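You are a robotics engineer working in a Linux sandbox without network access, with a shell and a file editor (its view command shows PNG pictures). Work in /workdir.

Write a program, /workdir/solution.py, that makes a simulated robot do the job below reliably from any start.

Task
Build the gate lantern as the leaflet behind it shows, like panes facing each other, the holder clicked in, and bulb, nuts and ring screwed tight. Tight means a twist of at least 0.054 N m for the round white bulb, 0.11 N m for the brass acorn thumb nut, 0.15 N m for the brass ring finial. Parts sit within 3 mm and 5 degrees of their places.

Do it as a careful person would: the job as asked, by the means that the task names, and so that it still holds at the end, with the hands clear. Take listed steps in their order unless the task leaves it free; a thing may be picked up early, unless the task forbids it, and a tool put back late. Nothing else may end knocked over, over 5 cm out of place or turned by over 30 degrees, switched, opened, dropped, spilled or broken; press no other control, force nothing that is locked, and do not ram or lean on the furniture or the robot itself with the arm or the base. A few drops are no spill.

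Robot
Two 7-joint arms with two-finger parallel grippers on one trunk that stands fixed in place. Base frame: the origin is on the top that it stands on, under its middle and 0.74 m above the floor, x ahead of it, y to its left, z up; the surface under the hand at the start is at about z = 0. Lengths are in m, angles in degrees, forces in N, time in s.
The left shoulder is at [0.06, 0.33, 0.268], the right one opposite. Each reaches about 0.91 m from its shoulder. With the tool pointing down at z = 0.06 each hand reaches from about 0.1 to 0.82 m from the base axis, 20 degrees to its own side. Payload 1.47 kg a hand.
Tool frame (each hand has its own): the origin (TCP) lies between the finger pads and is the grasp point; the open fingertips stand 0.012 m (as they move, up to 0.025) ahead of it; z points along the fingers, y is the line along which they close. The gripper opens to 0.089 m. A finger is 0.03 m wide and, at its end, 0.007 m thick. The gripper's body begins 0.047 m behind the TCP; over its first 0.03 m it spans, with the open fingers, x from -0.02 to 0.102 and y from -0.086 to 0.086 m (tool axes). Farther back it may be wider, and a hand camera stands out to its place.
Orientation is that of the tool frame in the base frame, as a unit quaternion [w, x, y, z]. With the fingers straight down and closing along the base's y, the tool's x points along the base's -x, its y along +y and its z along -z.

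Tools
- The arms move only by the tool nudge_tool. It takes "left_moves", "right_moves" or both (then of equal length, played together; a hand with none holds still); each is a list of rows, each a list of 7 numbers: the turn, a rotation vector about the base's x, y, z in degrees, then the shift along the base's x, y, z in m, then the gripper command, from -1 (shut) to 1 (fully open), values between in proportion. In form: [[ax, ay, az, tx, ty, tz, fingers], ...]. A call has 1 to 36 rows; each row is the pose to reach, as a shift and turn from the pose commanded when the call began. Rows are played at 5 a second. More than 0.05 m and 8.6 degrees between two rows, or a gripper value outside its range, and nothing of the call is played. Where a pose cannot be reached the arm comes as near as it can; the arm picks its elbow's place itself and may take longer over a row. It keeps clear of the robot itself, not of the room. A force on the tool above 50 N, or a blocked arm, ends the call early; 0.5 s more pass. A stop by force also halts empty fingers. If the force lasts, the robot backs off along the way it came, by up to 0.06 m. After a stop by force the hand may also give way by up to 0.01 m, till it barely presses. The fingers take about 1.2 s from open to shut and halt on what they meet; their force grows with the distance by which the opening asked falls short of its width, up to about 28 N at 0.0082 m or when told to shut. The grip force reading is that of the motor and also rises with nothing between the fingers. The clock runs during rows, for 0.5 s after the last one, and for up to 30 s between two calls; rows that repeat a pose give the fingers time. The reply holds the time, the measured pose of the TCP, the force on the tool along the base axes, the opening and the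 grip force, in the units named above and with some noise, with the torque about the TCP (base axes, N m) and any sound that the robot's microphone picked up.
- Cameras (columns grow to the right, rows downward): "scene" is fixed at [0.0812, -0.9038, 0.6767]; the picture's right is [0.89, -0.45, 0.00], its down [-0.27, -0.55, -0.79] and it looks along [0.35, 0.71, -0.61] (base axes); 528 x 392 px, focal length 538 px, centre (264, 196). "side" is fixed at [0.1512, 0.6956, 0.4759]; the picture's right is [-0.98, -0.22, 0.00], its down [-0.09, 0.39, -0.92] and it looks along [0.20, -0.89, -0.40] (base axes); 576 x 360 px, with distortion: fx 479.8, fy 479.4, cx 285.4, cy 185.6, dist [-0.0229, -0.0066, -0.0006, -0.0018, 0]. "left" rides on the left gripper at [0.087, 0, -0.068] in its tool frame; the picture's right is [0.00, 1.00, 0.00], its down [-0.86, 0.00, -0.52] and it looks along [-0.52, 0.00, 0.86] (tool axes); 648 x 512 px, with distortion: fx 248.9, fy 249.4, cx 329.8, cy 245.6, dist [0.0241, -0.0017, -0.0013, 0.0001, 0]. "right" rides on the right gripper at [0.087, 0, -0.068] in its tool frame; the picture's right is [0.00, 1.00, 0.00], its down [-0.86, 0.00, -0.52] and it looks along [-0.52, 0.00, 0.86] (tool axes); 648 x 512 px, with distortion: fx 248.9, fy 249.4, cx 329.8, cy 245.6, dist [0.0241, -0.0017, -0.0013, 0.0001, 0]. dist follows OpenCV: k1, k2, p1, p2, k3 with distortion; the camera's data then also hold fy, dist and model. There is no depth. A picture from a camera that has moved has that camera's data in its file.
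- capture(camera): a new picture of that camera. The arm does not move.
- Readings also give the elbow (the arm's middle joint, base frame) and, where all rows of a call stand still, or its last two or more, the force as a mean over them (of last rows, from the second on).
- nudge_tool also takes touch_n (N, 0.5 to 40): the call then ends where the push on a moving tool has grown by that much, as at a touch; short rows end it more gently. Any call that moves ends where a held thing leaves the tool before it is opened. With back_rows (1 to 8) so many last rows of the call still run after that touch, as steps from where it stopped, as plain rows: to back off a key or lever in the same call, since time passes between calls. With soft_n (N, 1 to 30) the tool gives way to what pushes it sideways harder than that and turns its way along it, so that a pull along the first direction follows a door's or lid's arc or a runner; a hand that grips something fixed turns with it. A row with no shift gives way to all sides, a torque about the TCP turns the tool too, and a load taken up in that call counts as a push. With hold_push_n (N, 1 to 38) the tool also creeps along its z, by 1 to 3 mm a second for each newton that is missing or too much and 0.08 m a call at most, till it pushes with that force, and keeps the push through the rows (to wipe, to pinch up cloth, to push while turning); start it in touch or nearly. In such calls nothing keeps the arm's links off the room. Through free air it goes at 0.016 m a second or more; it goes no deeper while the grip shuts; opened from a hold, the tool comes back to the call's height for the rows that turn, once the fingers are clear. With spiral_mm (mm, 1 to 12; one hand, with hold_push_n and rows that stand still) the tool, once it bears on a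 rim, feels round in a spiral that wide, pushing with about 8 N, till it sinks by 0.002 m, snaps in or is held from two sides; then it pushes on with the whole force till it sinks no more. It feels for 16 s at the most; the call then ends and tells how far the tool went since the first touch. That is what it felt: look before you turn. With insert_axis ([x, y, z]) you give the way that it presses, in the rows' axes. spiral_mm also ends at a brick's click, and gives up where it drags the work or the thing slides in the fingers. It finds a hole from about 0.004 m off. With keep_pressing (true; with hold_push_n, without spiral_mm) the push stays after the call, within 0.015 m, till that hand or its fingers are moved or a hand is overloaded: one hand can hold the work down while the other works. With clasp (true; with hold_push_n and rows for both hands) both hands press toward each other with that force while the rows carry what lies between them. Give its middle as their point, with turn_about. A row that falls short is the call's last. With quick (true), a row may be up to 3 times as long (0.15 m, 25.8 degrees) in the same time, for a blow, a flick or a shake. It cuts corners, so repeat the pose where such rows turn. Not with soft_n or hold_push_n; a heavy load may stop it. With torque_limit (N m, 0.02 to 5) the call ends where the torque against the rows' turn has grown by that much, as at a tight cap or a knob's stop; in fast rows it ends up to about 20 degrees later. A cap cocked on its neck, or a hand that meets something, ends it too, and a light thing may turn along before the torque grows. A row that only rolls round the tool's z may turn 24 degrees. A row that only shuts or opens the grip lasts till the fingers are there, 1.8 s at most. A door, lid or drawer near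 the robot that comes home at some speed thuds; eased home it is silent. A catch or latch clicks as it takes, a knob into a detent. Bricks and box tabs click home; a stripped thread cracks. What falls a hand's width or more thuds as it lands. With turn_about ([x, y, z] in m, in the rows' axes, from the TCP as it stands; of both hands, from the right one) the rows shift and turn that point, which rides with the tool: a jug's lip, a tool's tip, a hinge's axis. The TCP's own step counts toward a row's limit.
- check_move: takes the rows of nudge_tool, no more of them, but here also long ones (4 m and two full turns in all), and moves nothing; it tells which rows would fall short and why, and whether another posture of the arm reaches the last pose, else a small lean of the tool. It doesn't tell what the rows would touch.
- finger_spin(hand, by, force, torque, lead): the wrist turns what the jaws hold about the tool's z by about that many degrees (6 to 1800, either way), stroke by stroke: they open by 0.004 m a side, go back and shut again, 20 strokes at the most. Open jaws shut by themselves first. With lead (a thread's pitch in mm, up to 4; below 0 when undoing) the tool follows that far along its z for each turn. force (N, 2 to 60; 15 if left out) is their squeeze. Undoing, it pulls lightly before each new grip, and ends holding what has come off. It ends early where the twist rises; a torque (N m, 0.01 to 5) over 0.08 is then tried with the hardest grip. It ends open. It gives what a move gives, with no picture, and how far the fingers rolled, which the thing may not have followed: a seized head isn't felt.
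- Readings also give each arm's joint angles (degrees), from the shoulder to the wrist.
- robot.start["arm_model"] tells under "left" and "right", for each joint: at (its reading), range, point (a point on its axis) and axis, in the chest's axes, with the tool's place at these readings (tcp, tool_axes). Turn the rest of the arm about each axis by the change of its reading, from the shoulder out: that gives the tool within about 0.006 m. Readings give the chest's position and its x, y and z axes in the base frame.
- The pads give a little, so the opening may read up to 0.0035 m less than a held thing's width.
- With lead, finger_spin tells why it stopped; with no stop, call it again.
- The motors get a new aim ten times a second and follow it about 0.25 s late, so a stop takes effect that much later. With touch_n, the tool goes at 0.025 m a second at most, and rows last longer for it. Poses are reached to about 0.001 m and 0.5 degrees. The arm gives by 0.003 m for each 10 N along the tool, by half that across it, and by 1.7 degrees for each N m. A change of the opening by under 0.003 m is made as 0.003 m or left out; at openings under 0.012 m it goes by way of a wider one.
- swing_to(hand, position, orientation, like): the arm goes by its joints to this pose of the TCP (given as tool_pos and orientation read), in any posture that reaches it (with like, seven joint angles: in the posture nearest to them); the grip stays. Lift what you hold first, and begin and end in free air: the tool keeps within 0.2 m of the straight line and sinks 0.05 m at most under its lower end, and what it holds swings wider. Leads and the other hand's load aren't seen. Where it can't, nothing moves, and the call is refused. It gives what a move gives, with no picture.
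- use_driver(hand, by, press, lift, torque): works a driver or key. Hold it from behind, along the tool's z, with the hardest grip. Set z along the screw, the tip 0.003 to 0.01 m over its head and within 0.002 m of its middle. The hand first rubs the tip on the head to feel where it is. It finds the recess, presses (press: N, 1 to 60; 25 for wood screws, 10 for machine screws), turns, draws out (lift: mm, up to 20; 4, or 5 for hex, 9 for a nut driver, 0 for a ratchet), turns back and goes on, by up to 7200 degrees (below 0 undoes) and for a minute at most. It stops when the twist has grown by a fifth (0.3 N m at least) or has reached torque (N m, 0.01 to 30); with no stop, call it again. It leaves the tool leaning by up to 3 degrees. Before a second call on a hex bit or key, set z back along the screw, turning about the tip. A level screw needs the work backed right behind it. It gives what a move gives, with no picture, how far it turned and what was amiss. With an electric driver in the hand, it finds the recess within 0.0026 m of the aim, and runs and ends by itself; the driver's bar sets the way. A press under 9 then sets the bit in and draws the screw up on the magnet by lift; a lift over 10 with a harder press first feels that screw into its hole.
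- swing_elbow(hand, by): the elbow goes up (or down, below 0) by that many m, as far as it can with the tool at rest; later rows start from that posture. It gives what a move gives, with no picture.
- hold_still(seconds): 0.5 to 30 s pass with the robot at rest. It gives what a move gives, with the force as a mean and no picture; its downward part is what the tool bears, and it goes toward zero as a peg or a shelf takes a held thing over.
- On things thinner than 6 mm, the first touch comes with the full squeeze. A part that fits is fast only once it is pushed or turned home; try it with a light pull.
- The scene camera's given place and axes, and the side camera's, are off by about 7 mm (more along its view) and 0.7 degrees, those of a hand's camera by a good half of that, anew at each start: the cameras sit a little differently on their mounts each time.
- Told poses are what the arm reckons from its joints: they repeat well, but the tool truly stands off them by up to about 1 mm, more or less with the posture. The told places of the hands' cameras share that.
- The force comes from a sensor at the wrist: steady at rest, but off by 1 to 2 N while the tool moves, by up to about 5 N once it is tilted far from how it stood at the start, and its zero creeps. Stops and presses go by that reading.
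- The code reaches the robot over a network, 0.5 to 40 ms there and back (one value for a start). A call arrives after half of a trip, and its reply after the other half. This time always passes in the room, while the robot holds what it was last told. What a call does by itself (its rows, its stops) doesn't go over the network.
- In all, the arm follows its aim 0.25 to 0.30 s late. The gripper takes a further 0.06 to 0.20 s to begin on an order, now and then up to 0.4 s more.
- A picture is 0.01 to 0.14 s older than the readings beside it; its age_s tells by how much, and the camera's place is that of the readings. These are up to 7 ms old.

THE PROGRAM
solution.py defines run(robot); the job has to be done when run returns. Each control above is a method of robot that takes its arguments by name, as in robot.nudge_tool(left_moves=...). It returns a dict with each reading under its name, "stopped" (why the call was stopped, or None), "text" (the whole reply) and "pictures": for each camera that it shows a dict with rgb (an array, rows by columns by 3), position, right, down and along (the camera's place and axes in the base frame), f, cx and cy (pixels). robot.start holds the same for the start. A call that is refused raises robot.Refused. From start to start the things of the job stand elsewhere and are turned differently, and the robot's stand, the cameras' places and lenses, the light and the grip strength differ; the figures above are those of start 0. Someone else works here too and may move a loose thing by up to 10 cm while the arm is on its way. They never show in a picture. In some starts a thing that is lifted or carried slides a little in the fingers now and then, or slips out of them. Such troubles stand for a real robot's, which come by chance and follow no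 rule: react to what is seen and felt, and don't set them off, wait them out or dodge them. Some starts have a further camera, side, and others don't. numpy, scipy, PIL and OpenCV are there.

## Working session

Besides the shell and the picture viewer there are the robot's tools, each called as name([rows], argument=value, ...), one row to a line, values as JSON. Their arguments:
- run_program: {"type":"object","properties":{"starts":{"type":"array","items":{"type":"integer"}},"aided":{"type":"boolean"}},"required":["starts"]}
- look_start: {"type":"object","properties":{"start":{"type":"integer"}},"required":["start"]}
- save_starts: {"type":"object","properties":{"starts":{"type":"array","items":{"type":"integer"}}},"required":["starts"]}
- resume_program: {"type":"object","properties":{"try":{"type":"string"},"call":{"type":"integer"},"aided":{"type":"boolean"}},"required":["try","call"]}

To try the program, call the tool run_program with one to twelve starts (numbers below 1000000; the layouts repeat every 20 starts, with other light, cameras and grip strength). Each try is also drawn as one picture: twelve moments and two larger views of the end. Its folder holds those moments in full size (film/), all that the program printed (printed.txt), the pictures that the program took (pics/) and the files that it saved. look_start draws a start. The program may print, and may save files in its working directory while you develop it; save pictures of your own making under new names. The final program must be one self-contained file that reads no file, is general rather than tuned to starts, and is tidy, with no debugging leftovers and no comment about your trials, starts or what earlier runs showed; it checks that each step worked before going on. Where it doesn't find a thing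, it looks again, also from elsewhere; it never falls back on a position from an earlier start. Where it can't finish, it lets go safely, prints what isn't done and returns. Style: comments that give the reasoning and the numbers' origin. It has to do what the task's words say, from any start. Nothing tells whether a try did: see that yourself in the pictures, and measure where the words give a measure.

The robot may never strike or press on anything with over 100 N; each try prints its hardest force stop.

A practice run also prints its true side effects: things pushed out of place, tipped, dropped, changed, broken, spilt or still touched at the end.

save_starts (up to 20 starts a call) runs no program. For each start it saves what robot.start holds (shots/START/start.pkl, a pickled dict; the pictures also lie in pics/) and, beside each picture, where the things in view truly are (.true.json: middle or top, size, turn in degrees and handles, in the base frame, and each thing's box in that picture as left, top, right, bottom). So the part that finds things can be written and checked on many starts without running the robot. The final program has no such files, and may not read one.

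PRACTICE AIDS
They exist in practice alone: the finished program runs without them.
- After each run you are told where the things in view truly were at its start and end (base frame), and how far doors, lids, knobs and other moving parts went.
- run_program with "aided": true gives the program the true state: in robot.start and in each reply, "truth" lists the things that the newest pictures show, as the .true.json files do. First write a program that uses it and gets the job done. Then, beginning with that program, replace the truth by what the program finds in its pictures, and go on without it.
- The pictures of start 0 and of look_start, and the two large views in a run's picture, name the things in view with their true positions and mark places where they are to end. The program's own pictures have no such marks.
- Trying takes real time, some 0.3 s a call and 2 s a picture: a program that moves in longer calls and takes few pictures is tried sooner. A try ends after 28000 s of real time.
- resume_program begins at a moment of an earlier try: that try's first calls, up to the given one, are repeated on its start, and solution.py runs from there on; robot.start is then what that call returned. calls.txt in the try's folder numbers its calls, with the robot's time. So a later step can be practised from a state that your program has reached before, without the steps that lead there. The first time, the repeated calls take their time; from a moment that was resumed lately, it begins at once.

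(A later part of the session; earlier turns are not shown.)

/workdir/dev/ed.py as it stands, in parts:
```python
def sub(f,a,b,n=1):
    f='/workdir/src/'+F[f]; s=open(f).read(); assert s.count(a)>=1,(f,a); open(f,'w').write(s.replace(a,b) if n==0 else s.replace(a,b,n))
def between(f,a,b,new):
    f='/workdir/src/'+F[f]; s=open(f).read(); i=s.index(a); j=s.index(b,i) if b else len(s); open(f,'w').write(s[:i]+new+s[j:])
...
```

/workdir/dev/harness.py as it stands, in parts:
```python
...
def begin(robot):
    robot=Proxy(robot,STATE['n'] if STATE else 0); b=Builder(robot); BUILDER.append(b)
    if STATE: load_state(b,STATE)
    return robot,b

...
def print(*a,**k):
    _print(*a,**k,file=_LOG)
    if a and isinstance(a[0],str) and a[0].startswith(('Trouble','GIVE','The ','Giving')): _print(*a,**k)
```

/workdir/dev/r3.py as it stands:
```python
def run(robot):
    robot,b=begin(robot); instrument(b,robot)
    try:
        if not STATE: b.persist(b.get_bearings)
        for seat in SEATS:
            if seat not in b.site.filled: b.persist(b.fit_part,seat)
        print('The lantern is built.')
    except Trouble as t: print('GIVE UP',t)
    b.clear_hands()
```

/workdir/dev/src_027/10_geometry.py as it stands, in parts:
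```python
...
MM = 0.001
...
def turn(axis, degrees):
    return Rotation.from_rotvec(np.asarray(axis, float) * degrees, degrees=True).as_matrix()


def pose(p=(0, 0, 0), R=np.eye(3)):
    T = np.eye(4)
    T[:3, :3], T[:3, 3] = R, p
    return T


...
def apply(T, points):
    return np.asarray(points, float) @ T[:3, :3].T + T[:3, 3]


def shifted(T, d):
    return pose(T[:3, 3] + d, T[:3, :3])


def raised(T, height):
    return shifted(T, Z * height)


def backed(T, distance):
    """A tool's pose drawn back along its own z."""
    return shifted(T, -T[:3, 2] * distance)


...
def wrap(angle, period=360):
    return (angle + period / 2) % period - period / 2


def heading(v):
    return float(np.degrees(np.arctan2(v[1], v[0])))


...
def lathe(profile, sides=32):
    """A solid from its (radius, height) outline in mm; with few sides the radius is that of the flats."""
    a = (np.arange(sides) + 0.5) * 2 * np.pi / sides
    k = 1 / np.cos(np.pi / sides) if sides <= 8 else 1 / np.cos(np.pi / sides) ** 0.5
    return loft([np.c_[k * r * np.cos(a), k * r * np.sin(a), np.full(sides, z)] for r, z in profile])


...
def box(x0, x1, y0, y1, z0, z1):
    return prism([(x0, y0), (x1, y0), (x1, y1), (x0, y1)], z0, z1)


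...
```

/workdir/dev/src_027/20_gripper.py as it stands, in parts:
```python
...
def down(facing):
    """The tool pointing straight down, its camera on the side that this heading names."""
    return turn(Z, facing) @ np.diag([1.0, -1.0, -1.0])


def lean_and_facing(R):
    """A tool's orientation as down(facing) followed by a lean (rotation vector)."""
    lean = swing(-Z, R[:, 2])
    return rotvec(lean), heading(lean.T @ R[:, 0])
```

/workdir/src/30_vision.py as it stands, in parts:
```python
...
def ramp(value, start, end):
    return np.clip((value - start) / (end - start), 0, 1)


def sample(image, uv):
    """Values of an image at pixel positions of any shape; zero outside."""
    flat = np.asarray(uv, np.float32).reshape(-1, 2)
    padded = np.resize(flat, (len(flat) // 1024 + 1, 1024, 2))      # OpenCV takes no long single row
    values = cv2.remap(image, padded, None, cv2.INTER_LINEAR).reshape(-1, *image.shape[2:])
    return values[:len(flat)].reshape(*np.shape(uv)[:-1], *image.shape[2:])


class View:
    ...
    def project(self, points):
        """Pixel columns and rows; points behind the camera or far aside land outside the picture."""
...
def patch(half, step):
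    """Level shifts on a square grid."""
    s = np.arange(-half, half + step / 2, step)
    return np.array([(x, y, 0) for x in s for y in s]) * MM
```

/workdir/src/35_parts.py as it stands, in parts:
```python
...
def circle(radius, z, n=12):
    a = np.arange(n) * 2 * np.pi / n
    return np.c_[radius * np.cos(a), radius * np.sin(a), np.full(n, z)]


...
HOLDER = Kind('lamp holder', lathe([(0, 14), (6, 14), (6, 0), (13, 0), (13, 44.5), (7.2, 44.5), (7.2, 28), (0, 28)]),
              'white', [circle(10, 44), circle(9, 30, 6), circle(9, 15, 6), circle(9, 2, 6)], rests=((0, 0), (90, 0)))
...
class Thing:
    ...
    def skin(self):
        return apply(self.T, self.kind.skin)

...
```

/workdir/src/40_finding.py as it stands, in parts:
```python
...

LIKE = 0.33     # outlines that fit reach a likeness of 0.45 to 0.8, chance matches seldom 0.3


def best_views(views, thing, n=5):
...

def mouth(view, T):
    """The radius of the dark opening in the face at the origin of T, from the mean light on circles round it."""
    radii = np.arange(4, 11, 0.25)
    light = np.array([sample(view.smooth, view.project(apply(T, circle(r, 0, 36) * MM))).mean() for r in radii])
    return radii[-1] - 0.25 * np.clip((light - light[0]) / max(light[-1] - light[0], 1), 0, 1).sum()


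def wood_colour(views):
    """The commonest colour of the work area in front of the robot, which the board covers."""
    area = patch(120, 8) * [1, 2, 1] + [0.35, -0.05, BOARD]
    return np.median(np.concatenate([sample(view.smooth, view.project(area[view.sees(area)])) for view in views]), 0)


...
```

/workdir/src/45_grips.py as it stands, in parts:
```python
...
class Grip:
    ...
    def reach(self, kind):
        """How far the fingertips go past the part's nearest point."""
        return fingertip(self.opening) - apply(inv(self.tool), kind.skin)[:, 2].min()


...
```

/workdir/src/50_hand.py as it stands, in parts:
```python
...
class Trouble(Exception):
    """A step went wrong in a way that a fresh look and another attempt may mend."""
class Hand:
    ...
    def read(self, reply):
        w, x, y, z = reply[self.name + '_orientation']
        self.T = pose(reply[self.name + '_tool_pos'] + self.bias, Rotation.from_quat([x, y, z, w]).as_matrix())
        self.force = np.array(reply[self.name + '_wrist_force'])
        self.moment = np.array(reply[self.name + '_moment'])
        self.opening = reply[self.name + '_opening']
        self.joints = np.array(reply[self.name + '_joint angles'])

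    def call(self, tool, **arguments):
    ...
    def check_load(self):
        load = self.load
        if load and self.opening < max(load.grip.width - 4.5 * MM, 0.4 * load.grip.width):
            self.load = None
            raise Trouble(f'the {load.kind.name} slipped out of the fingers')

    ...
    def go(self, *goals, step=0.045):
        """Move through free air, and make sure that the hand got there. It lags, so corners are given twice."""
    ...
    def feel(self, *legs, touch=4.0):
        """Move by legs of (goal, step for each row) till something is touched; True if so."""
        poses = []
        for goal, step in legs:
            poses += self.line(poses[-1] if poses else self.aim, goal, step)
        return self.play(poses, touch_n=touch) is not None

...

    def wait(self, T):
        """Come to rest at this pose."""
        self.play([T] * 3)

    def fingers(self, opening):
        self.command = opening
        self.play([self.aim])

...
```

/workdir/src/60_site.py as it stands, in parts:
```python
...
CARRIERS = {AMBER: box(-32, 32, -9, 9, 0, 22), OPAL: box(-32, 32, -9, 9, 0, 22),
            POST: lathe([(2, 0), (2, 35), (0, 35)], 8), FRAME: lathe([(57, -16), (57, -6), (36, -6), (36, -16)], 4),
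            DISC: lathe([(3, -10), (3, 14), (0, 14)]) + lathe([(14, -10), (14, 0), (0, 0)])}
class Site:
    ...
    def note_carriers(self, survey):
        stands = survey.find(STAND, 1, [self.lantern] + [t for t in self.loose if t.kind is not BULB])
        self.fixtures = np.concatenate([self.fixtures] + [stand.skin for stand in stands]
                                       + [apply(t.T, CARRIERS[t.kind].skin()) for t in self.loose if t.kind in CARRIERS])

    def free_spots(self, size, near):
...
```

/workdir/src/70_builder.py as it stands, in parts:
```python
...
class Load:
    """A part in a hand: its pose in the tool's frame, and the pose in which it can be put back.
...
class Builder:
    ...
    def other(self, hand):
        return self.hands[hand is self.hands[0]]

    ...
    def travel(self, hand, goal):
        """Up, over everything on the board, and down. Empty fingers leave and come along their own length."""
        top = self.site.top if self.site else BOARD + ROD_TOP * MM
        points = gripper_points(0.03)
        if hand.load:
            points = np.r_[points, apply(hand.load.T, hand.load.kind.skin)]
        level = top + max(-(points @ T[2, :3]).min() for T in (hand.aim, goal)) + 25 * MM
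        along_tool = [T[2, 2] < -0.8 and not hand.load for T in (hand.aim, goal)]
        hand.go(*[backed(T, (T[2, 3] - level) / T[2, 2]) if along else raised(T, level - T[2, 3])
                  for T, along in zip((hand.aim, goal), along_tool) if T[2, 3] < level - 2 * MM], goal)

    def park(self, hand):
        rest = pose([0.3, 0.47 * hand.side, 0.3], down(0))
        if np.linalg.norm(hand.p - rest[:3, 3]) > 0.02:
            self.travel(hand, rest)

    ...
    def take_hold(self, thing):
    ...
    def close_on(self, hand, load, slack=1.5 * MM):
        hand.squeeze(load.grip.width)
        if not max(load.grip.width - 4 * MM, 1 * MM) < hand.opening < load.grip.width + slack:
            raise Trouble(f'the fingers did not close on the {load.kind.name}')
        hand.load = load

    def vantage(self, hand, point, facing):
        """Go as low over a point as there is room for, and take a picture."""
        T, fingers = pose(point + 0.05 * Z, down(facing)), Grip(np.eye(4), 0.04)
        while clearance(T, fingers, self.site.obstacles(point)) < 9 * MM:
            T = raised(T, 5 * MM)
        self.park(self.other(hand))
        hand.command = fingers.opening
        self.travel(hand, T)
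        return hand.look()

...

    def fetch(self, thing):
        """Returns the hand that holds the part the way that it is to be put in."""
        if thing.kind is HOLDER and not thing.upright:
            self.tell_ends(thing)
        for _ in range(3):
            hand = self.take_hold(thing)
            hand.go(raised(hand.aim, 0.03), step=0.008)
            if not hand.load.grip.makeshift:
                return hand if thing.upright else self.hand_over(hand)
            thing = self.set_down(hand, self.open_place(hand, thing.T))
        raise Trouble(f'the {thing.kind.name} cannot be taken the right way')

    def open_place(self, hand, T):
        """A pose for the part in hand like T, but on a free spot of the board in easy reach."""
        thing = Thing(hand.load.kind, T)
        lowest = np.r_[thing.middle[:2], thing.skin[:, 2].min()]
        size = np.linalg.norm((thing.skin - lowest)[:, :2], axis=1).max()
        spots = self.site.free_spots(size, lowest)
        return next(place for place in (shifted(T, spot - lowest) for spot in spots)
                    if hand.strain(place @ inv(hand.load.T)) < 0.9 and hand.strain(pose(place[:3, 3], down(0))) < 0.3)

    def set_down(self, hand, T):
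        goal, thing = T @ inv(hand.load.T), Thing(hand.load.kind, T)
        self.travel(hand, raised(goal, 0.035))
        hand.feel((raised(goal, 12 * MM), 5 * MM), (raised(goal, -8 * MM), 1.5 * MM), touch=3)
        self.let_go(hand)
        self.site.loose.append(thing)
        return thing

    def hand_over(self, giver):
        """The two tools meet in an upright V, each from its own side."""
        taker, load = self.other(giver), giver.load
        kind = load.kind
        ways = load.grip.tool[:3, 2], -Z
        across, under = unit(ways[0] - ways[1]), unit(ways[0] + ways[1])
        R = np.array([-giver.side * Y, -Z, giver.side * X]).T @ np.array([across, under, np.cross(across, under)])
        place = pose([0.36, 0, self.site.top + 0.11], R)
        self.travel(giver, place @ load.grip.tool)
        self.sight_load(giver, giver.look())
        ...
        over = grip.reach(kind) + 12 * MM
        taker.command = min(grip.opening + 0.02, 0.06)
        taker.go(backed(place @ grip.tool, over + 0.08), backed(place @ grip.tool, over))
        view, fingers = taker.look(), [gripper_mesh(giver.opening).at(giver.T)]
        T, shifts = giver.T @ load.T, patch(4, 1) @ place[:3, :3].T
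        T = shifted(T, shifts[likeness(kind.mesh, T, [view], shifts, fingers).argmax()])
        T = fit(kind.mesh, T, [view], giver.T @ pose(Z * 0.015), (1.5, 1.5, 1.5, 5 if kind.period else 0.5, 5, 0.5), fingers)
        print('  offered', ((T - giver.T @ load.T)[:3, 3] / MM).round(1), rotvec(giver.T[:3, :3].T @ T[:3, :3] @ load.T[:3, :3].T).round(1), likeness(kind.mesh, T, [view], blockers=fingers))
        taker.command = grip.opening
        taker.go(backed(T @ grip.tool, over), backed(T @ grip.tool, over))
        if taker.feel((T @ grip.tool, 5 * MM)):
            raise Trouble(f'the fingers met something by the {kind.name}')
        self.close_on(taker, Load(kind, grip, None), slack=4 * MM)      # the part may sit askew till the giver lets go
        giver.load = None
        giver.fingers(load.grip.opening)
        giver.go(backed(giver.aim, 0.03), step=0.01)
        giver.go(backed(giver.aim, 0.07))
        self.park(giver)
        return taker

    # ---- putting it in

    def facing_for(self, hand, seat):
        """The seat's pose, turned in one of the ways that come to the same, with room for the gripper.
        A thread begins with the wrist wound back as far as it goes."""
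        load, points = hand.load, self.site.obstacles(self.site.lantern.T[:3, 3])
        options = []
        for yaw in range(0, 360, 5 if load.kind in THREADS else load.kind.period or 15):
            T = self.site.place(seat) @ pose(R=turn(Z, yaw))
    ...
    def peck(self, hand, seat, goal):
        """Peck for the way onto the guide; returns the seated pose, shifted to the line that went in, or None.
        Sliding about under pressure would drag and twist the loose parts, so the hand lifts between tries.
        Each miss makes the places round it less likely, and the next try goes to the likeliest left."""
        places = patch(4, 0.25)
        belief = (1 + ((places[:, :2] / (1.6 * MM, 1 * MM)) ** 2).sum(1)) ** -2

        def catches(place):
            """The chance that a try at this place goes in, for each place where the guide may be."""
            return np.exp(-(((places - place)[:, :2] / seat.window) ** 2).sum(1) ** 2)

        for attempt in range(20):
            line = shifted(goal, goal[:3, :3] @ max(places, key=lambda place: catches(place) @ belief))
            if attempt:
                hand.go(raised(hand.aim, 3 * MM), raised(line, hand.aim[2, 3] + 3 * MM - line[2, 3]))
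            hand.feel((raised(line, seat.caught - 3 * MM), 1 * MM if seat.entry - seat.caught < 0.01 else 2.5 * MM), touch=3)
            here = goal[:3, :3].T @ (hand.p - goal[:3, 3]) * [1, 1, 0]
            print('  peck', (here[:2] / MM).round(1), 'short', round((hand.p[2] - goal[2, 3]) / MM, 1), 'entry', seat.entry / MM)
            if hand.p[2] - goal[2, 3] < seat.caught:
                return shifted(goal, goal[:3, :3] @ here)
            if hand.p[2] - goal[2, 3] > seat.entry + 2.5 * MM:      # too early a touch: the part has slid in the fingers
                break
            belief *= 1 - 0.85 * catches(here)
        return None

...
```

```bash
cd /workdir/dev; cat ed.py; cat > e1.py <<'E'
from ed import *
sub(70,"""        belief = (1 + ((places[:, :2] / (1.6 * MM, 1 * MM)) ** 2).sum(1)) ** -2
""","""        belief = (1 + ((places[:, :2] / (1.6 * MM, 1 * MM)) ** 2).sum(1)) ** -2
        axes = down(lean_and_facing(goal[:3, :3])[1])
""")
sub(70,"line = shifted(goal, goal[:3, :3] @ max(places","line = shifted(goal, axes @ max(places")
sub(70,"here = goal[:3, :3].T @ (hand.p","here = axes.T @ (hand.p")
sub(70,"return shifted(goal, goal[:3, :3] @ here)","return shifted(goal, axes @ here)")
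between(70,"    def vantage(self","    def open_place(self",'''    def fetch(self, thing):
        """Returns the hand that holds the part the way that it is to be put in."""
        kind, bore_to_beat = thing.kind, WIDE_BORE
        for _ in range(5):
            hand = self.take_hold(thing)
            hand.go(raised(hand.aim, 0.03), step=0.008)
            if hand.load.grip.makeshift:
                thing = self.set_down(hand, self.open_place(hand, thing.T))
            elif thing.upright:
                return hand
            else:
                grip, T, view = self.offer(hand)
                # A lying holder's ends differ only in their bores, which are best told apart face on.
                if kind is HOLDER: print('  mouth', mouth(view, T), bore_to_beat)
                if kind is not HOLDER or mouth(view, T) > bore_to_beat:
                    return self.take_over(hand, grip, T)
                bore_to_beat = mouth(view, T)
                self.withdraw(self.other(hand))
                thing = self.set_down(hand, self.open_place(hand, thing.T))
                thing.T = thing.T @ pose(Z * kind.height, turn(Y, 180))
        raise Trouble(f'the {kind.name} cannot be taken the right way')

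''')
sub(70,'''    def hand_over(self, giver):
        """The two tools meet in an upright V, each from its own side."""''','''    def offer(self, giver):
        """The two tools meet in an upright V, each from its own side. Returns the other hand's grip, and the part's
        pose as that hand sees it, with the picture."""''')
between(70,"        taker.command = grip.opening\n        taker.go(backed(T @ grip.tool, over)","    # ---- putting it in",'''        return grip, T, view

    def take_over(self, giver, grip, T):
        taker, load = self.other(giver), giver.load
        taker.command = grip.opening
        taker.go(*[backed(T @ grip.tool, grip.reach(load.kind) + 12 * MM)] * 2)
        if taker.feel((T @ grip.tool, 5 * MM)):
            raise Trouble(f'the fingers met something by the {load.kind.name}')
        self.close_on(taker, Load(load.kind, grip, None), slack=4 * MM)      # the part may sit askew till the giver lets go
        giver.load = None
        giver.fingers(load.grip.opening)
        self.withdraw(giver)
        return taker

    def withdraw(self, hand):
        hand.go(backed(hand.aim, 0.03), step=0.01)
        hand.go(backed(hand.aim, 0.07))
        self.park(hand)

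''')
between(40,"def mouth(view, T):","def wood_colour",'''def mouth(view, T):
    """The radius (mm) of the dark bore in the top of a holder at about T: where the mean light on circles round its
    middle is half way up. Blur does not shift that. The middle is where dark inside and light outside differ most."""
    radii = np.arange(3, 11, 0.5)
    circles = np.array([circle(radius, 44, 24) for radius in radii]) * MM + patch(3, 0.25)[:, None, None]
    light = sample(view.smooth, view.project(apply(T, circles))).mean((2, 3))
    light = light[(light[:, -6:].mean(1) - light[:, :7].mean(1)).argmax()]
    return radii[-1] + 0.25 - 0.5 * ramp(light, light[:3].mean(), light[-2:].mean()).sum()


''')
sub(40,"""seldom 0.3
""","""seldom 0.3
WIDE_BORE = 7.1     # with its countersink the holder's bore for the bulb looks 7.3 mm in radius, that for the stub 6.6
""")
sub(60,"FRAME: lathe([(57, -16), (57, -6), (36, -6), (36, -16)], 4),","FRAME: box(-17, 17, 37, 56, -16, 0) + box(-17, 17, -56, -37, -16, 0),")
sub(60,"""        self.fixtures = np.concatenate([self.fixtures] + [stand.skin for stand in stands]
                                       + [apply(t.T, CARRIERS[t.kind].skin()) for t in self.loose if t.kind in CARRIERS])
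""","""        carriers = [apply(pose(t.T[:3, 3], turn(Z, wrap(heading(t.T[:3, 0]), t.kind.period or 360))), CARRIERS[t.kind].skin())
                    for t in self.loose if t.kind in CARRIERS]
        self.fixtures = np.concatenate([self.fixtures, *(stand.skin for stand in stands), *carriers])
""")
E
python e1.py; cd ..; grep -n "hand_over\|vantage\|tell_ends" src/*.py dev/r*.py dev/harness.py
```

```text
def sub(f,a,b,n=1):
    f='/workdir/src/'+F[f]; s=open(f).read(); assert s.count(a)>=1,(f,a); open(f,'w').write(s.replace(a,b) if n==0 else s.replace(a,b,n))
def between(f,a,b,new):
    f='/workdir/src/'+F[f]; s=open(f).read(); i=s.index(a); j=s.index(b,i) if b else len(s); open(f,'w').write(s[:i]+new+s[j:])
import os
F={int(n[:2]):n for n in os.listdir('/workdir/src')}
```

```bash
cd /workdir; grep -n -B9 "Trouble: the fingers did not get round" runs/030_start27/log.txt | cut -c1-220 | head -60; grep -n "stock" runs/030_start27/log.txt | cut -c1-200 | tail -4
```

```text
695-STATE 15_445 at call 445
696-== SEAT 15 nut
697-  grip right 6.0 2.5 0.05  -37 12 [ 0.   0.  27.5] [-0. -0. -1.] [1. 0. 0.]
698-   [446] t=993.7 nudge r 14  p=[243.8, -190.8, 66.5] F=[0.6, 0.4, 0.2] Mz=0.01 w=49.5/0.0 j=[-78, 93, 103, 168, -78, 96, 90] ez=0.26 
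699-   [447] capture right
700-  seen [ 0.1  0.5 -0. ] [-0.  0.  0.] 0.48
701-  grip right 6.0 2.5 0.05  -37 12 [ 0.   0.  27.5] [-0. -0. -1.] [1. 0. 0.]
702-   [448] t=995.6 nudge r 3  p=[246.4, -189.9, 63.2] F=[0.7, 0.2, 0.1] Mz=0.01 w=28.8/0.1 j=[-78, 93, 102, 168, -79, 95, 90] ez=0.26 
703-   [449] t=996.4 nudge r 5 {'touch_n': 4.0} p=[246.3, -189.8, 63.2] F=[0.6, 0.1, 0.1] Mz=0.01 w=28.8/0.0 j=[-78, 93, 102, 168, -79, 95, 90] ez=0.26 right hand out of reach, approached as far as the arm can: row 1 (ro
704:Trouble: the fingers did not get round the nut.
--
740-== SEAT 15 nut
741-  grip right 6.0 2.5 0.11  -22 12 [ 0.   0.  27.5] [-0.  0. -1.] [0.97 0.26 0.  ]
742-   [482] t=1062.5 nudge l 12  p=[299.5, 470.6, 300.2] F=[0.4, 0.4, 0.6] Mz=-0.01 w=88.9/0.0 j=[21, -52, -34, 138, -26, 89, -1] ez=0.48 
743-   [483] t=1065.8 nudge r 11  p=[244.5, -191.3, 65.9] F=[0.9, 0.4, 0.1] Mz=0.01 w=48.8/0.1 j=[-78, 93, 102, 168, -78, 96, 75] ez=0.26 
744-   [484] capture right
745-  seen [ 0.   0.9 -0. ] [-0. -0. -0.] 0.51
746-  grip right 6.0 2.5 0.11  -22 12 [ 0.   0.  27.5] [-0. -0. -1.] [0.97 0.26 0.  ]
747-   [485] t=1067.9 nudge r 3  p=[245.8, -189.4, 63.4] F=[0.9, 0.6, -0.1] Mz=0.01 w=28.8/0.1 j=[-76, 101, 101, 168, -82, 104, 77] ez=0.22 
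748-   [486] t=1068.7 nudge r 5 {'touch_n': 4.0} p=[245.8, -189.4, 63.4] F=[0.9, 0.6, -0.1] Mz=0.01 w=28.8/0.1 j=[-76, 101, 101, 168, -82, 104, 77] ez=0.22 right hand out of reach, approached as far as the arm can: row 1
749:Trouble: the fingers did not get round the nut.
--
785-== SEAT 15 nut
786-  grip right 6.0 2.5 0.2  -7 12 [ 0.   0.  27.5] [-0. -0. -1.] [0.87 0.5  0.  ]
787-   [519] t=1133.2 nudge l 12  p=[299.4, 470.7, 301.1] F=[0.2, 0.2, 0.1] Mz=-0.02 w=88.9/0.1 j=[41, -65, -41, 136, -37, 100, 13] ez=0.43 
788-   [520] t=1136.7 nudge r 11  p=[243.8, -190.9, 66.2] F=[1.0, 0.6, -0.1] Mz=0.01 w=48.8/0.1 j=[-77, 98, 102, 168, -80, 101, 61] ez=0.24 
789-   [521] capture right
790-  seen [ 0.3  0.5 -0. ] [-0. -0. -0.] 0.57
791-  grip right 6.0 2.5 0.2  -7 12 [ 0.   0.  27.5] [-0. -0. -1.] [0.87 0.5  0.  ]
792-   [522] t=1138.6 nudge r 3  p=[245.5, -189.9, 63.8] F=[1.1, 0.5, -0.2] Mz=0.0 w=28.8/0.1 j=[-77, 98, 101, 168, -80, 100, 61] ez=0.24 
793-   [523] t=1139.6 nudge r 5 {'touch_n': 4.0} p=[245.7, -189.7, 58.5] F=[1.1, 0.8, -0.1] Mz=0.01 w=28.8/0.0 j=[-77, 98, 100, 168, -82, 100, 61] ez=0.24 right hand out of reach, approached as far as the arm can: row 2 
794:Trouble: the fingers did not get round the nut.
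--
830-== SEAT 15 nut
831-  grip right 6.0 2.5 0.09  53 12 [ 0.   0.  27.5] [-0. -0. -1.] [0. 1. 0.]
832-   [556] t=1205.5 nudge l 12  p=[299.5, 470.9, 301.1] F=[0.2, 0.6, 0.0] Mz=-0.01 w=88.9/0.1 j=[60, -80, -42, 133, -46, 115, 28] ez=0.36 
833-   [557] t=1209.8 nudge r 16  p=[244.5, -190.5, 65.8] F=[1.3, 0.6, 0.2] Mz=0.01 w=48.8/0.1 j=[-77, 98, 102, 168, -80, 100, 1] ez=0.24 
834-   [558] capture right
835-  seen [0.6 0.5 0. ] [ 0. -0. -0.] 0.61
836-  grip right 6.0 2.5 0.09  53 12 [ 0.   0.  27.5] [-0.  0. -1.] [0. 1. 0.]
837-   [559] t=1211.6 nudge r 3  p=[245.7, -190.5, 63.1] F=[0.7, 0.7, 0.1] Mz=0.01 w=28.8/0.0 j=[-77, 97, 101, 168, -81, 100, 1] ez=0.24 
838-   [560] t=1212.4 nudge r 5 {'touch_n': 4.0} p=[245.6, -190.4, 63.2] F=[0.6, 0.7, 0.0] Mz=0.01 w=28.8/0.1 j=[-77, 97, 101, 168, -81, 100, 1] ez=0.24 right hand out of reach, approached as far as the arm can: row 1 (r
839:Trouble: the fingers did not get round the nut.
738:  stock [('roof', 0.62), ('rain', 0.77), ('ring', 0.46), ('nut', 0.68)]
783:  stock [('roof', 0.62), ('rain', 0.77), ('ring', 0.48), ('nut', 0.7)]
828:  stock [('roof', 0.61), ('rain', 0.77), ('ring', 0.45), ('nut', 0.67)]
873:  stock [('roof', 0.61), ('rain', 0.78), ('ring', 0.49), ('nut', 0.7)]
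```

```bash
cd /workdir; sed -n '703p' runs/030_start27/log.txt | cut -c150-700; sed -n '875,890p' runs/030_start27/log.txt | cut -c1-200; grep -n "nudge r" runs/030_start27/log.txt | awk 'NR%12==0' | sed 's/F=.*j=/j=/' | cut -c1-140 | head -40
```

```text
ight hand out of reach, approached as far as the arm can: row 1 (row 1: the arm would meet the robot's body; short by 0.004 m and 0.0 degrees)
== SEAT 15 nut
  grip right 6.0 2.5 0.03  -67 12 [ 0.   0.  27.5] [-0.  0. -1.] [ 0.87 -0.5   0.  ]
   [593] t=1277.2 nudge l 12  p=[298.4, 470.1, 301.6] F=[0.0, 0.9, 0.3] Mz=-0.01 w=88.9/0.1 j=[75, -92, -38, 131, -51, 128, 39] ez=0.30 
   [594] t=1280.5 nudge r 11  p=[243.8, -191.2, 66.1] F=[0.5, 1.0, -0.1] Mz=0.0 w=48.8/0.1 j=[-113, 38, 140, 174, -36, 42, 91] ez=0.52 
   [595] capture right
  seen [ 0.4  0.6 -0. ] [ 0.  0. -0.] 0.59
  grip right 6.0 2.5 0.03  -67 12 [ 0.   0.  27.5] [-0.  0. -1.] [ 0.87 -0.5   0.  ]
   [596] t=1282.5 nudge r 3  p=[246.1, -190.3, 63.8] F=[0.6, 0.7, -0.1] Mz=0.0 w=28.8/0.0 j=[-112, 36, 139, 174, -36, 41, 91] ez=0.53 
   [597] t=1284.1 nudge r 5 {'touch_n': 4.0} p=[246.0, -190.2, 39.6] F=[0.5, 1.0, 0.0] Mz=0.01 w=28.8/0.1 j=[-117, 26, 143, 175, -31, 30, 87] ez=0.55 
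   [598] t=1285.3 nudge r 1  p=[245.9, -190.2, 39.4] F=[0.6, 0.9, 0.0] Mz=0.01 w=16.7/28.5 j=[-117, 26, 143, 175, -31, 30, 87] ez=0.55 
   [599] t=1286.7 nudge r 4  p=[245.8, -190.4, 70.2] F=[0.6, 0.9, -0.4] Mz=0.0 w=16.7/27.6 j=[-117, 36, 145, 174, -30, 41, 87] ez=0.53 
  place score -126.6
   [600] t=1294.5 nudge r 36  p=[304.6, 89.6, 179.1] F=[0.7, 1.0, -0.5] Mz=0.01 w=16.7/27.9 j=[-15, 42, 89, 115, -45, 71, -113] ez=0.49 
   [601] capture right
  load [-0.34  0.02 -0.03] [-0.06 -0.   -0.  ] [0.65 0.65] 0 0
  lantern [348.78  45.33  12.26] [ 0.01  0.01 -0.14] 0.59
54:   [46] t=113.6 nudge r 3  p=[399.5, -400.7, 260.6] j=[-111, 60, 125, 132, -45, 92, 31] ez=0.44 
196:   [147] t=311.5 nudge r 33  p=[349.3, 43.6, 154.8] j=[-23, 62, 96, 118, -62, 82, -100] ez=0.41 
218:   [161] t=351.8 nudge r 1  p=[349.6, 44.1, 128.6] j=[-22, 63, 93, 119, -64, 79, -102] ez=0.40 
469:   [301] t=614.9 nudge r 12  p=[344.4, -167.2, 70.5] j=[-97, 16, 123, 156, -24, 35, 47] ez=0.56 
496:   [316] t=637.6 nudge r 13  p=[242.8, -226.7, 66.4] j=[-101, 46, 122, 170, -47, 60, 21] ez=0.49 
518:   [330] t=670.5 nudge r 1  p=[396.2, 91.1, 163.5] j=[-10, 71, 96, 101, -69, 92, -104] ez=0.37 
534:   [342] t=709.2 nudge r 1  p=[396.5, 91.3, 160.4] j=[-10, 72, 97, 101, -70, 93, -104] ez=0.36 
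551:   [354] t=744.6 nudge r 20 {'torque_limit': 0.132} p=[396.0, 91.0, 159.4] j=[-11, 70, 95, 102, -69, 91, -92] ez=0.37 stopped in row 5: 
578:   [369] t=772.6 nudge r 10 {'touch_n': 3} p=[395.4, -1.1, 163.7] j=[-27, 79, 105, 116, -73, 98, -97] ez=0.34 stopped in row 10: TOUCH
595:   [381] t=816.1 nudge r 1  p=[395.9, -1.0, 161.3] j=[-29, 72, 102, 117, -68, 92, -99] ez=0.37 
613:   [393] t=857.5 nudge r 9  p=[396.3, -1.5, 159.1] j=[-29, 72, 102, 117, -69, 91, -99] ez=0.37 
636:   [407] t=881.8 nudge r 4  p=[245.4, -134.7, 69.6] j=[-68, 60, 106, 163, -66, 66, 48] ez=0.43 
659:   [421] t=926.4 nudge r 15  p=[304.3, -1.1, 161.6] j=[-28, 78, 108, 129, -69, 96, -94] ez=0.35 
675:   [433] t=964.7 nudge r 15  p=[304.1, -1.3, 160.3] j=[-29, 76, 108, 129, -68, 94, -94] ez=0.35 
698:   [446] t=993.7 nudge r 14  p=[243.8, -190.8, 66.5] j=[-78, 93, 103, 168, -78, 96, 90] ez=0.26 
743:   [483] t=1065.8 nudge r 11  p=[244.5, -191.3, 65.9] j=[-78, 93, 102, 168, -78, 96, 75] ez=0.26 
788:   [520] t=1136.7 nudge r 11  p=[243.8, -190.9, 66.2] j=[-77, 98, 102, 168, -80, 101, 61] ez=0.24 
833:   [557] t=1209.8 nudge r 16  p=[244.5, -190.5, 65.8] j=[-77, 98, 102, 168, -80, 100, 1] ez=0.24 
878:   [594] t=1280.5 nudge r 11  p=[243.8, -191.2, 66.1] j=[-113, 38, 140, 174, -36, 42, 91] ez=0.52 
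902:   [609] t=1317.5 nudge r 18 {'torque_limit': 0.07} p=[303.7, 90.4, 162.9] j=[20, 10, 42, 120, -8, 54, 150] ez=0.55 
918:   [621] t=1356.7 nudge r 18 {'torque_limit': 0.07} p=[303.4, 90.3, 160.6] j=[22, 9, 40, 120, -8, 53, 150] ez=0.55 
936:   [633] t=1389.1 nudge r 20  p=[303.3, 89.8, 159.1] j=[3, 14, 60, 120, -15, 54, -2] ez=0.55 
963:   [648] t=1414.0 nudge r 5 {'touch_n': 6} p=[350.6, 44.6, 187.8] j=[-6, 7, 60, 120, -7, 57, -32] ez=0.56 stopped in row 4: TOUCH
990:   [663] t=1437.3 nudge r 3  p=[352.1, 45.7, 218.5] j=[-46, -14, 94, 116, 16, 63, 10] ez=0.55 
1021:   [683] t=1472.9 nudge r 1  p=[360.1, -19.9, 309.8] j=[4, -27, 15, 149, 86, 68, -117] ez=0.55 
```

```bash
cd /workdir/dev; cat > e1.py <<'E'
from ed import *
sub(50,"""        self.joints = np.array(reply[self.name + '_joint angles'])
""","""        self.elbow = reply[self.name + '_elbow'][2]
""")
sub(50,"""    def wait(self, T):""",'''    def lift_elbow(self):
        """Left to itself the elbow sinks from its top height of 0.56 m, till the forearm meets the trunk."""
        if self.elbow < 0.45:
            self.call('swing_elbow', hand=self.name, by=0.56 - self.elbow)
            self.check_load()

    def wait(self, T):''')
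sub(70,"""if T[2, 3] < level - 2 * MM], goal)
""","""if T[2, 3] < level - 2 * MM], goal)
        hand.lift_elbow()
""")
E
python e1.py; grep -n "joints" ../src/*.py harness.py | cut -c1-120; cat > r5.py <<'E'
def run(robot):
    robot,b=begin(robot)
    h=b.hands[0]
    b.travel(h,pose([0.245,-0.19,0.2],down(0)))
    robot.swing_elbow(hand='right',by=-0.3); 
    h.go(pose([0.245,-0.19,0.19],down(0)))
    h.lift_elbow()
    h.go(pose([0.245,-0.19,0.19],down(0)))
    b.travel(h,pose([0.21,-0.33,0.17],down(0)))
    h.go(pose([0.21,-0.33,0.17],down(0)))
    b.travel(h,pose([0.25,-0.28,0.26],down(90)))
    h.go(pose([0.25,-0.28,0.26],down(90)))
E
python build.py dev/r5.py 2>&1 || (cd ..; python dev/build.py dev/r5.py); cat build.py
```

```text
harness.py:14:            extra=' '.join(l for l in rep['text'].split('\n') if l.strip() and not l.startswith(known) and
Traceback (most recent call last):
  File "/workdir/dev/build.py", line 8, in <module>
    src+=open(sys.argv[1]).read()
         ~~~~^^^^^^^^^^^^^
FileNotFoundError: [Errno 2] No such file or directory: 'dev/r5.py'
"""build.py [dev_run.py [state.pkl]]"""
import glob,sys,base64,zlib
src=''.join(open(f).read() for f in sorted(glob.glob('/workdir/src/*.py')))
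if len(sys.argv)>1:
    src+='\n\n'+open('/workdir/dev/harness.py').read()
    if len(sys.argv)>2: src+='\nimport base64,zlib\nSTATE=pickle.loads(zlib.decompress(base64.b64decode(%r)))\n'%base64.b64encode(zlib.compress(open(sys.argv[2],'rb').read()))
    else: src+='\nSTATE=None\n'
    src+=open(sys.argv[1]).read()
open('/workdir/solution.py','w').write(src)
compile(src,'solution.py','exec')
```

run_program(starts=[7], aided=true)

```text
start 7: the program ran to its end; ended at 19 s after 11 calls; force stops 0; side effects: none; picture: runs/031_start7/film.png
truly, at the start (base frame, m): silver cone reflector middle [0.335, 0.18, 0.032], turned -90.0 degrees; grooved corner post middle [0.255, 0.255, 0.06], turned -90.0 degrees; amber pane middle [0.255, 0.345, 0.056], turned -90.0 degrees; grooved corner post middle [0.325, 0.255, 0.06], turned -90.0 degrees; opal pane middle [0.325, 0.345, 0.056], turned -90.0 degrees; grooved corner post middle [0.395, 0.255, 0.06], turned -90.0 degrees; amber pane middle [0.395, 0.345, 0.056], turned -90.0 degrees; grooved corner post middle [0.465, 0.255, 0.06], turned -90.0 degrees; opal pane middle [0.465, 0.345, 0.056], turned -90.0 degrees; square top frame middle [0.345, -0.12, 0.031], turned -90.0 degrees; copper lantern roof middle [0.47, -0.12, 0.047], turned -90.0 degrees; black rain disc middle [0.34, -0.245, 0.027], turned -90.0 degrees; ivory lamp holder middle [0.255, 0.17, 0.035], turned -90.0 degrees; round white bulb middle [0.44, 0.155, 0.028], turned 26.0 degrees; brass acorn thumb nut middle [0.245, -0.08, 0.021], turned -90.0 degrees; brass acorn thumb nut middle [0.245, -0.135, 0.021], turned -90.0 degrees
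truly, at the end (base frame, m): silver cone reflector middle [0.335, 0.18, 0.032], turned -90.0 degrees; grooved corner post middle [0.255, 0.255, 0.06], turned -90.0 degrees; amber pane middle [0.255, 0.345, 0.056], turned -90.0 degrees; grooved corner post middle [0.325, 0.255, 0.06], turned -90.0 degrees; opal pane middle [0.325, 0.345, 0.056], turned -90.0 degrees; grooved corner post middle [0.395, 0.255, 0.06], turned -90.0 degrees; amber pane middle [0.395, 0.345, 0.056], turned -90.0 degrees; grooved corner post middle [0.465, 0.255, 0.06], turned -90.0 degrees; opal pane middle [0.465, 0.345, 0.056], turned -90.0 degrees; square top frame middle [0.345, -0.12, 0.031], turned -90.0 degrees; copper lantern roof middle [0.47, -0.12, 0.047], turned -90.0 degrees; black rain disc middle [0.34, -0.245, 0.027], turned -90.0 degrees; ivory lamp holder middle [0.255, 0.17, 0.035], turned -90.0 degrees; round white bulb middle [0.44, 0.155, 0.028], turned 26.0 degrees; brass acorn thumb nut middle [0.245, -0.08, 0.021], turned -90.0 degrees; brass acorn thumb nut middle [0.245, -0.135, 0.021], turned -90.0 degrees
```

```bash
cd /workdir; cat runs/031_start7/log.txt | cut -c1-260; python dev/build.py dev/r3.py
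```

```text
   [1] t=5.2 nudge r 23  p=[244.9, -190.4, 199.9] F=[0.2, 0.1, -0.1] Mz=0.0 w=88.8/0.1 j=[15, -53, 19, 160, 16, 72, 22] ez=0.48 
   [2] t=7.4 swing r  {'by': -0.3} p=[244.7, -190.2, 199.8] F=[-0.1, 0.1, -0.2] Mz=0.01 w=88.8/0.1 j=[114, -92, -48, 155, -52, 108, 95] ez=0.30 right hand out of reach, approached as far as the arm can: row 1
   [3] t=8.1 nudge r 1  p=[245.1, -190.1, 189.9] F=[0.0, 0.0, -0.1] Mz=0.0 w=88.8/0.0 j=[114, -92, -50, 156, -53, 107, 94] ez=0.29 
   [4] t=9.9 swing r  {'by': 0.26800000000000007} p=[245.2, -190.0, 189.9] F=[0.0, 0.0, 0.1] Mz=0.0 w=88.8/0.0 j=[51, -51, -12, 162, -10, 68, 47] ez=0.49 right hand out of reach, approached as far as the arm can: row 1
   [5] t=10.6 nudge r 1  p=[245.1, -190.1, 189.8] F=[0.0, 0.0, 0.0] Mz=0.0 w=88.8/0.0 j=[51, -51, -12, 162, -10, 68, 47] ez=0.49 
   [6] t=12.4 nudge r 6  p=[210.2, -330.3, 169.5] F=[-0.3, 0.2, -0.2] Mz=0.01 w=88.8/0.0 j=[30, -84, -26, 173, -25, 90, 28] ez=0.34 
   [7] t=13.4 swing r  {'by': 0.21500000000000008} p=[209.8, -330.0, 169.6] F=[0.0, 0.2, -0.3] Mz=0.0 w=88.8/0.0 j=[14, -79, -13, 174, -12, 85, 13] ez=0.37 right hand out of reach, approached as far as the arm can: row 1
   [8] t=14.2 nudge r 1  p=[209.8, -330.0, 169.7] F=[0.0, 0.2, -0.1] Mz=0.0 w=88.8/0.0 j=[14, -79, -13, 174, -12, 85, 13] ez=0.37 
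   [9] t=17.5 nudge r 14  p=[250.2, -280.2, 259.7] F=[0.3, 0.0, -0.1] Mz=0.0 w=88.8/0.1 j=[51, -66, -23, 154, -20, 91, -48] ez=0.43 
   [10] t=18.7 swing r  {'by': 0.12990000000000007} p=[250.3, -279.9, 259.7] F=[0.1, 0.1, -0.4] Mz=0.0 w=88.8/0.1 j=[31, -61, -11, 155, -10, 86, -63] ez=0.45 right hand out of reach, approached as far as the arm can: row 1
   [11] t=19.4 nudge r 1  p=[250.3, -280.0, 259.7] F=[0.1, 0.0, -0.4] Mz=0.0 w=88.8/0.0 j=[32, -61, -11, 155, -10, 86, -63] ez=0.45 
```

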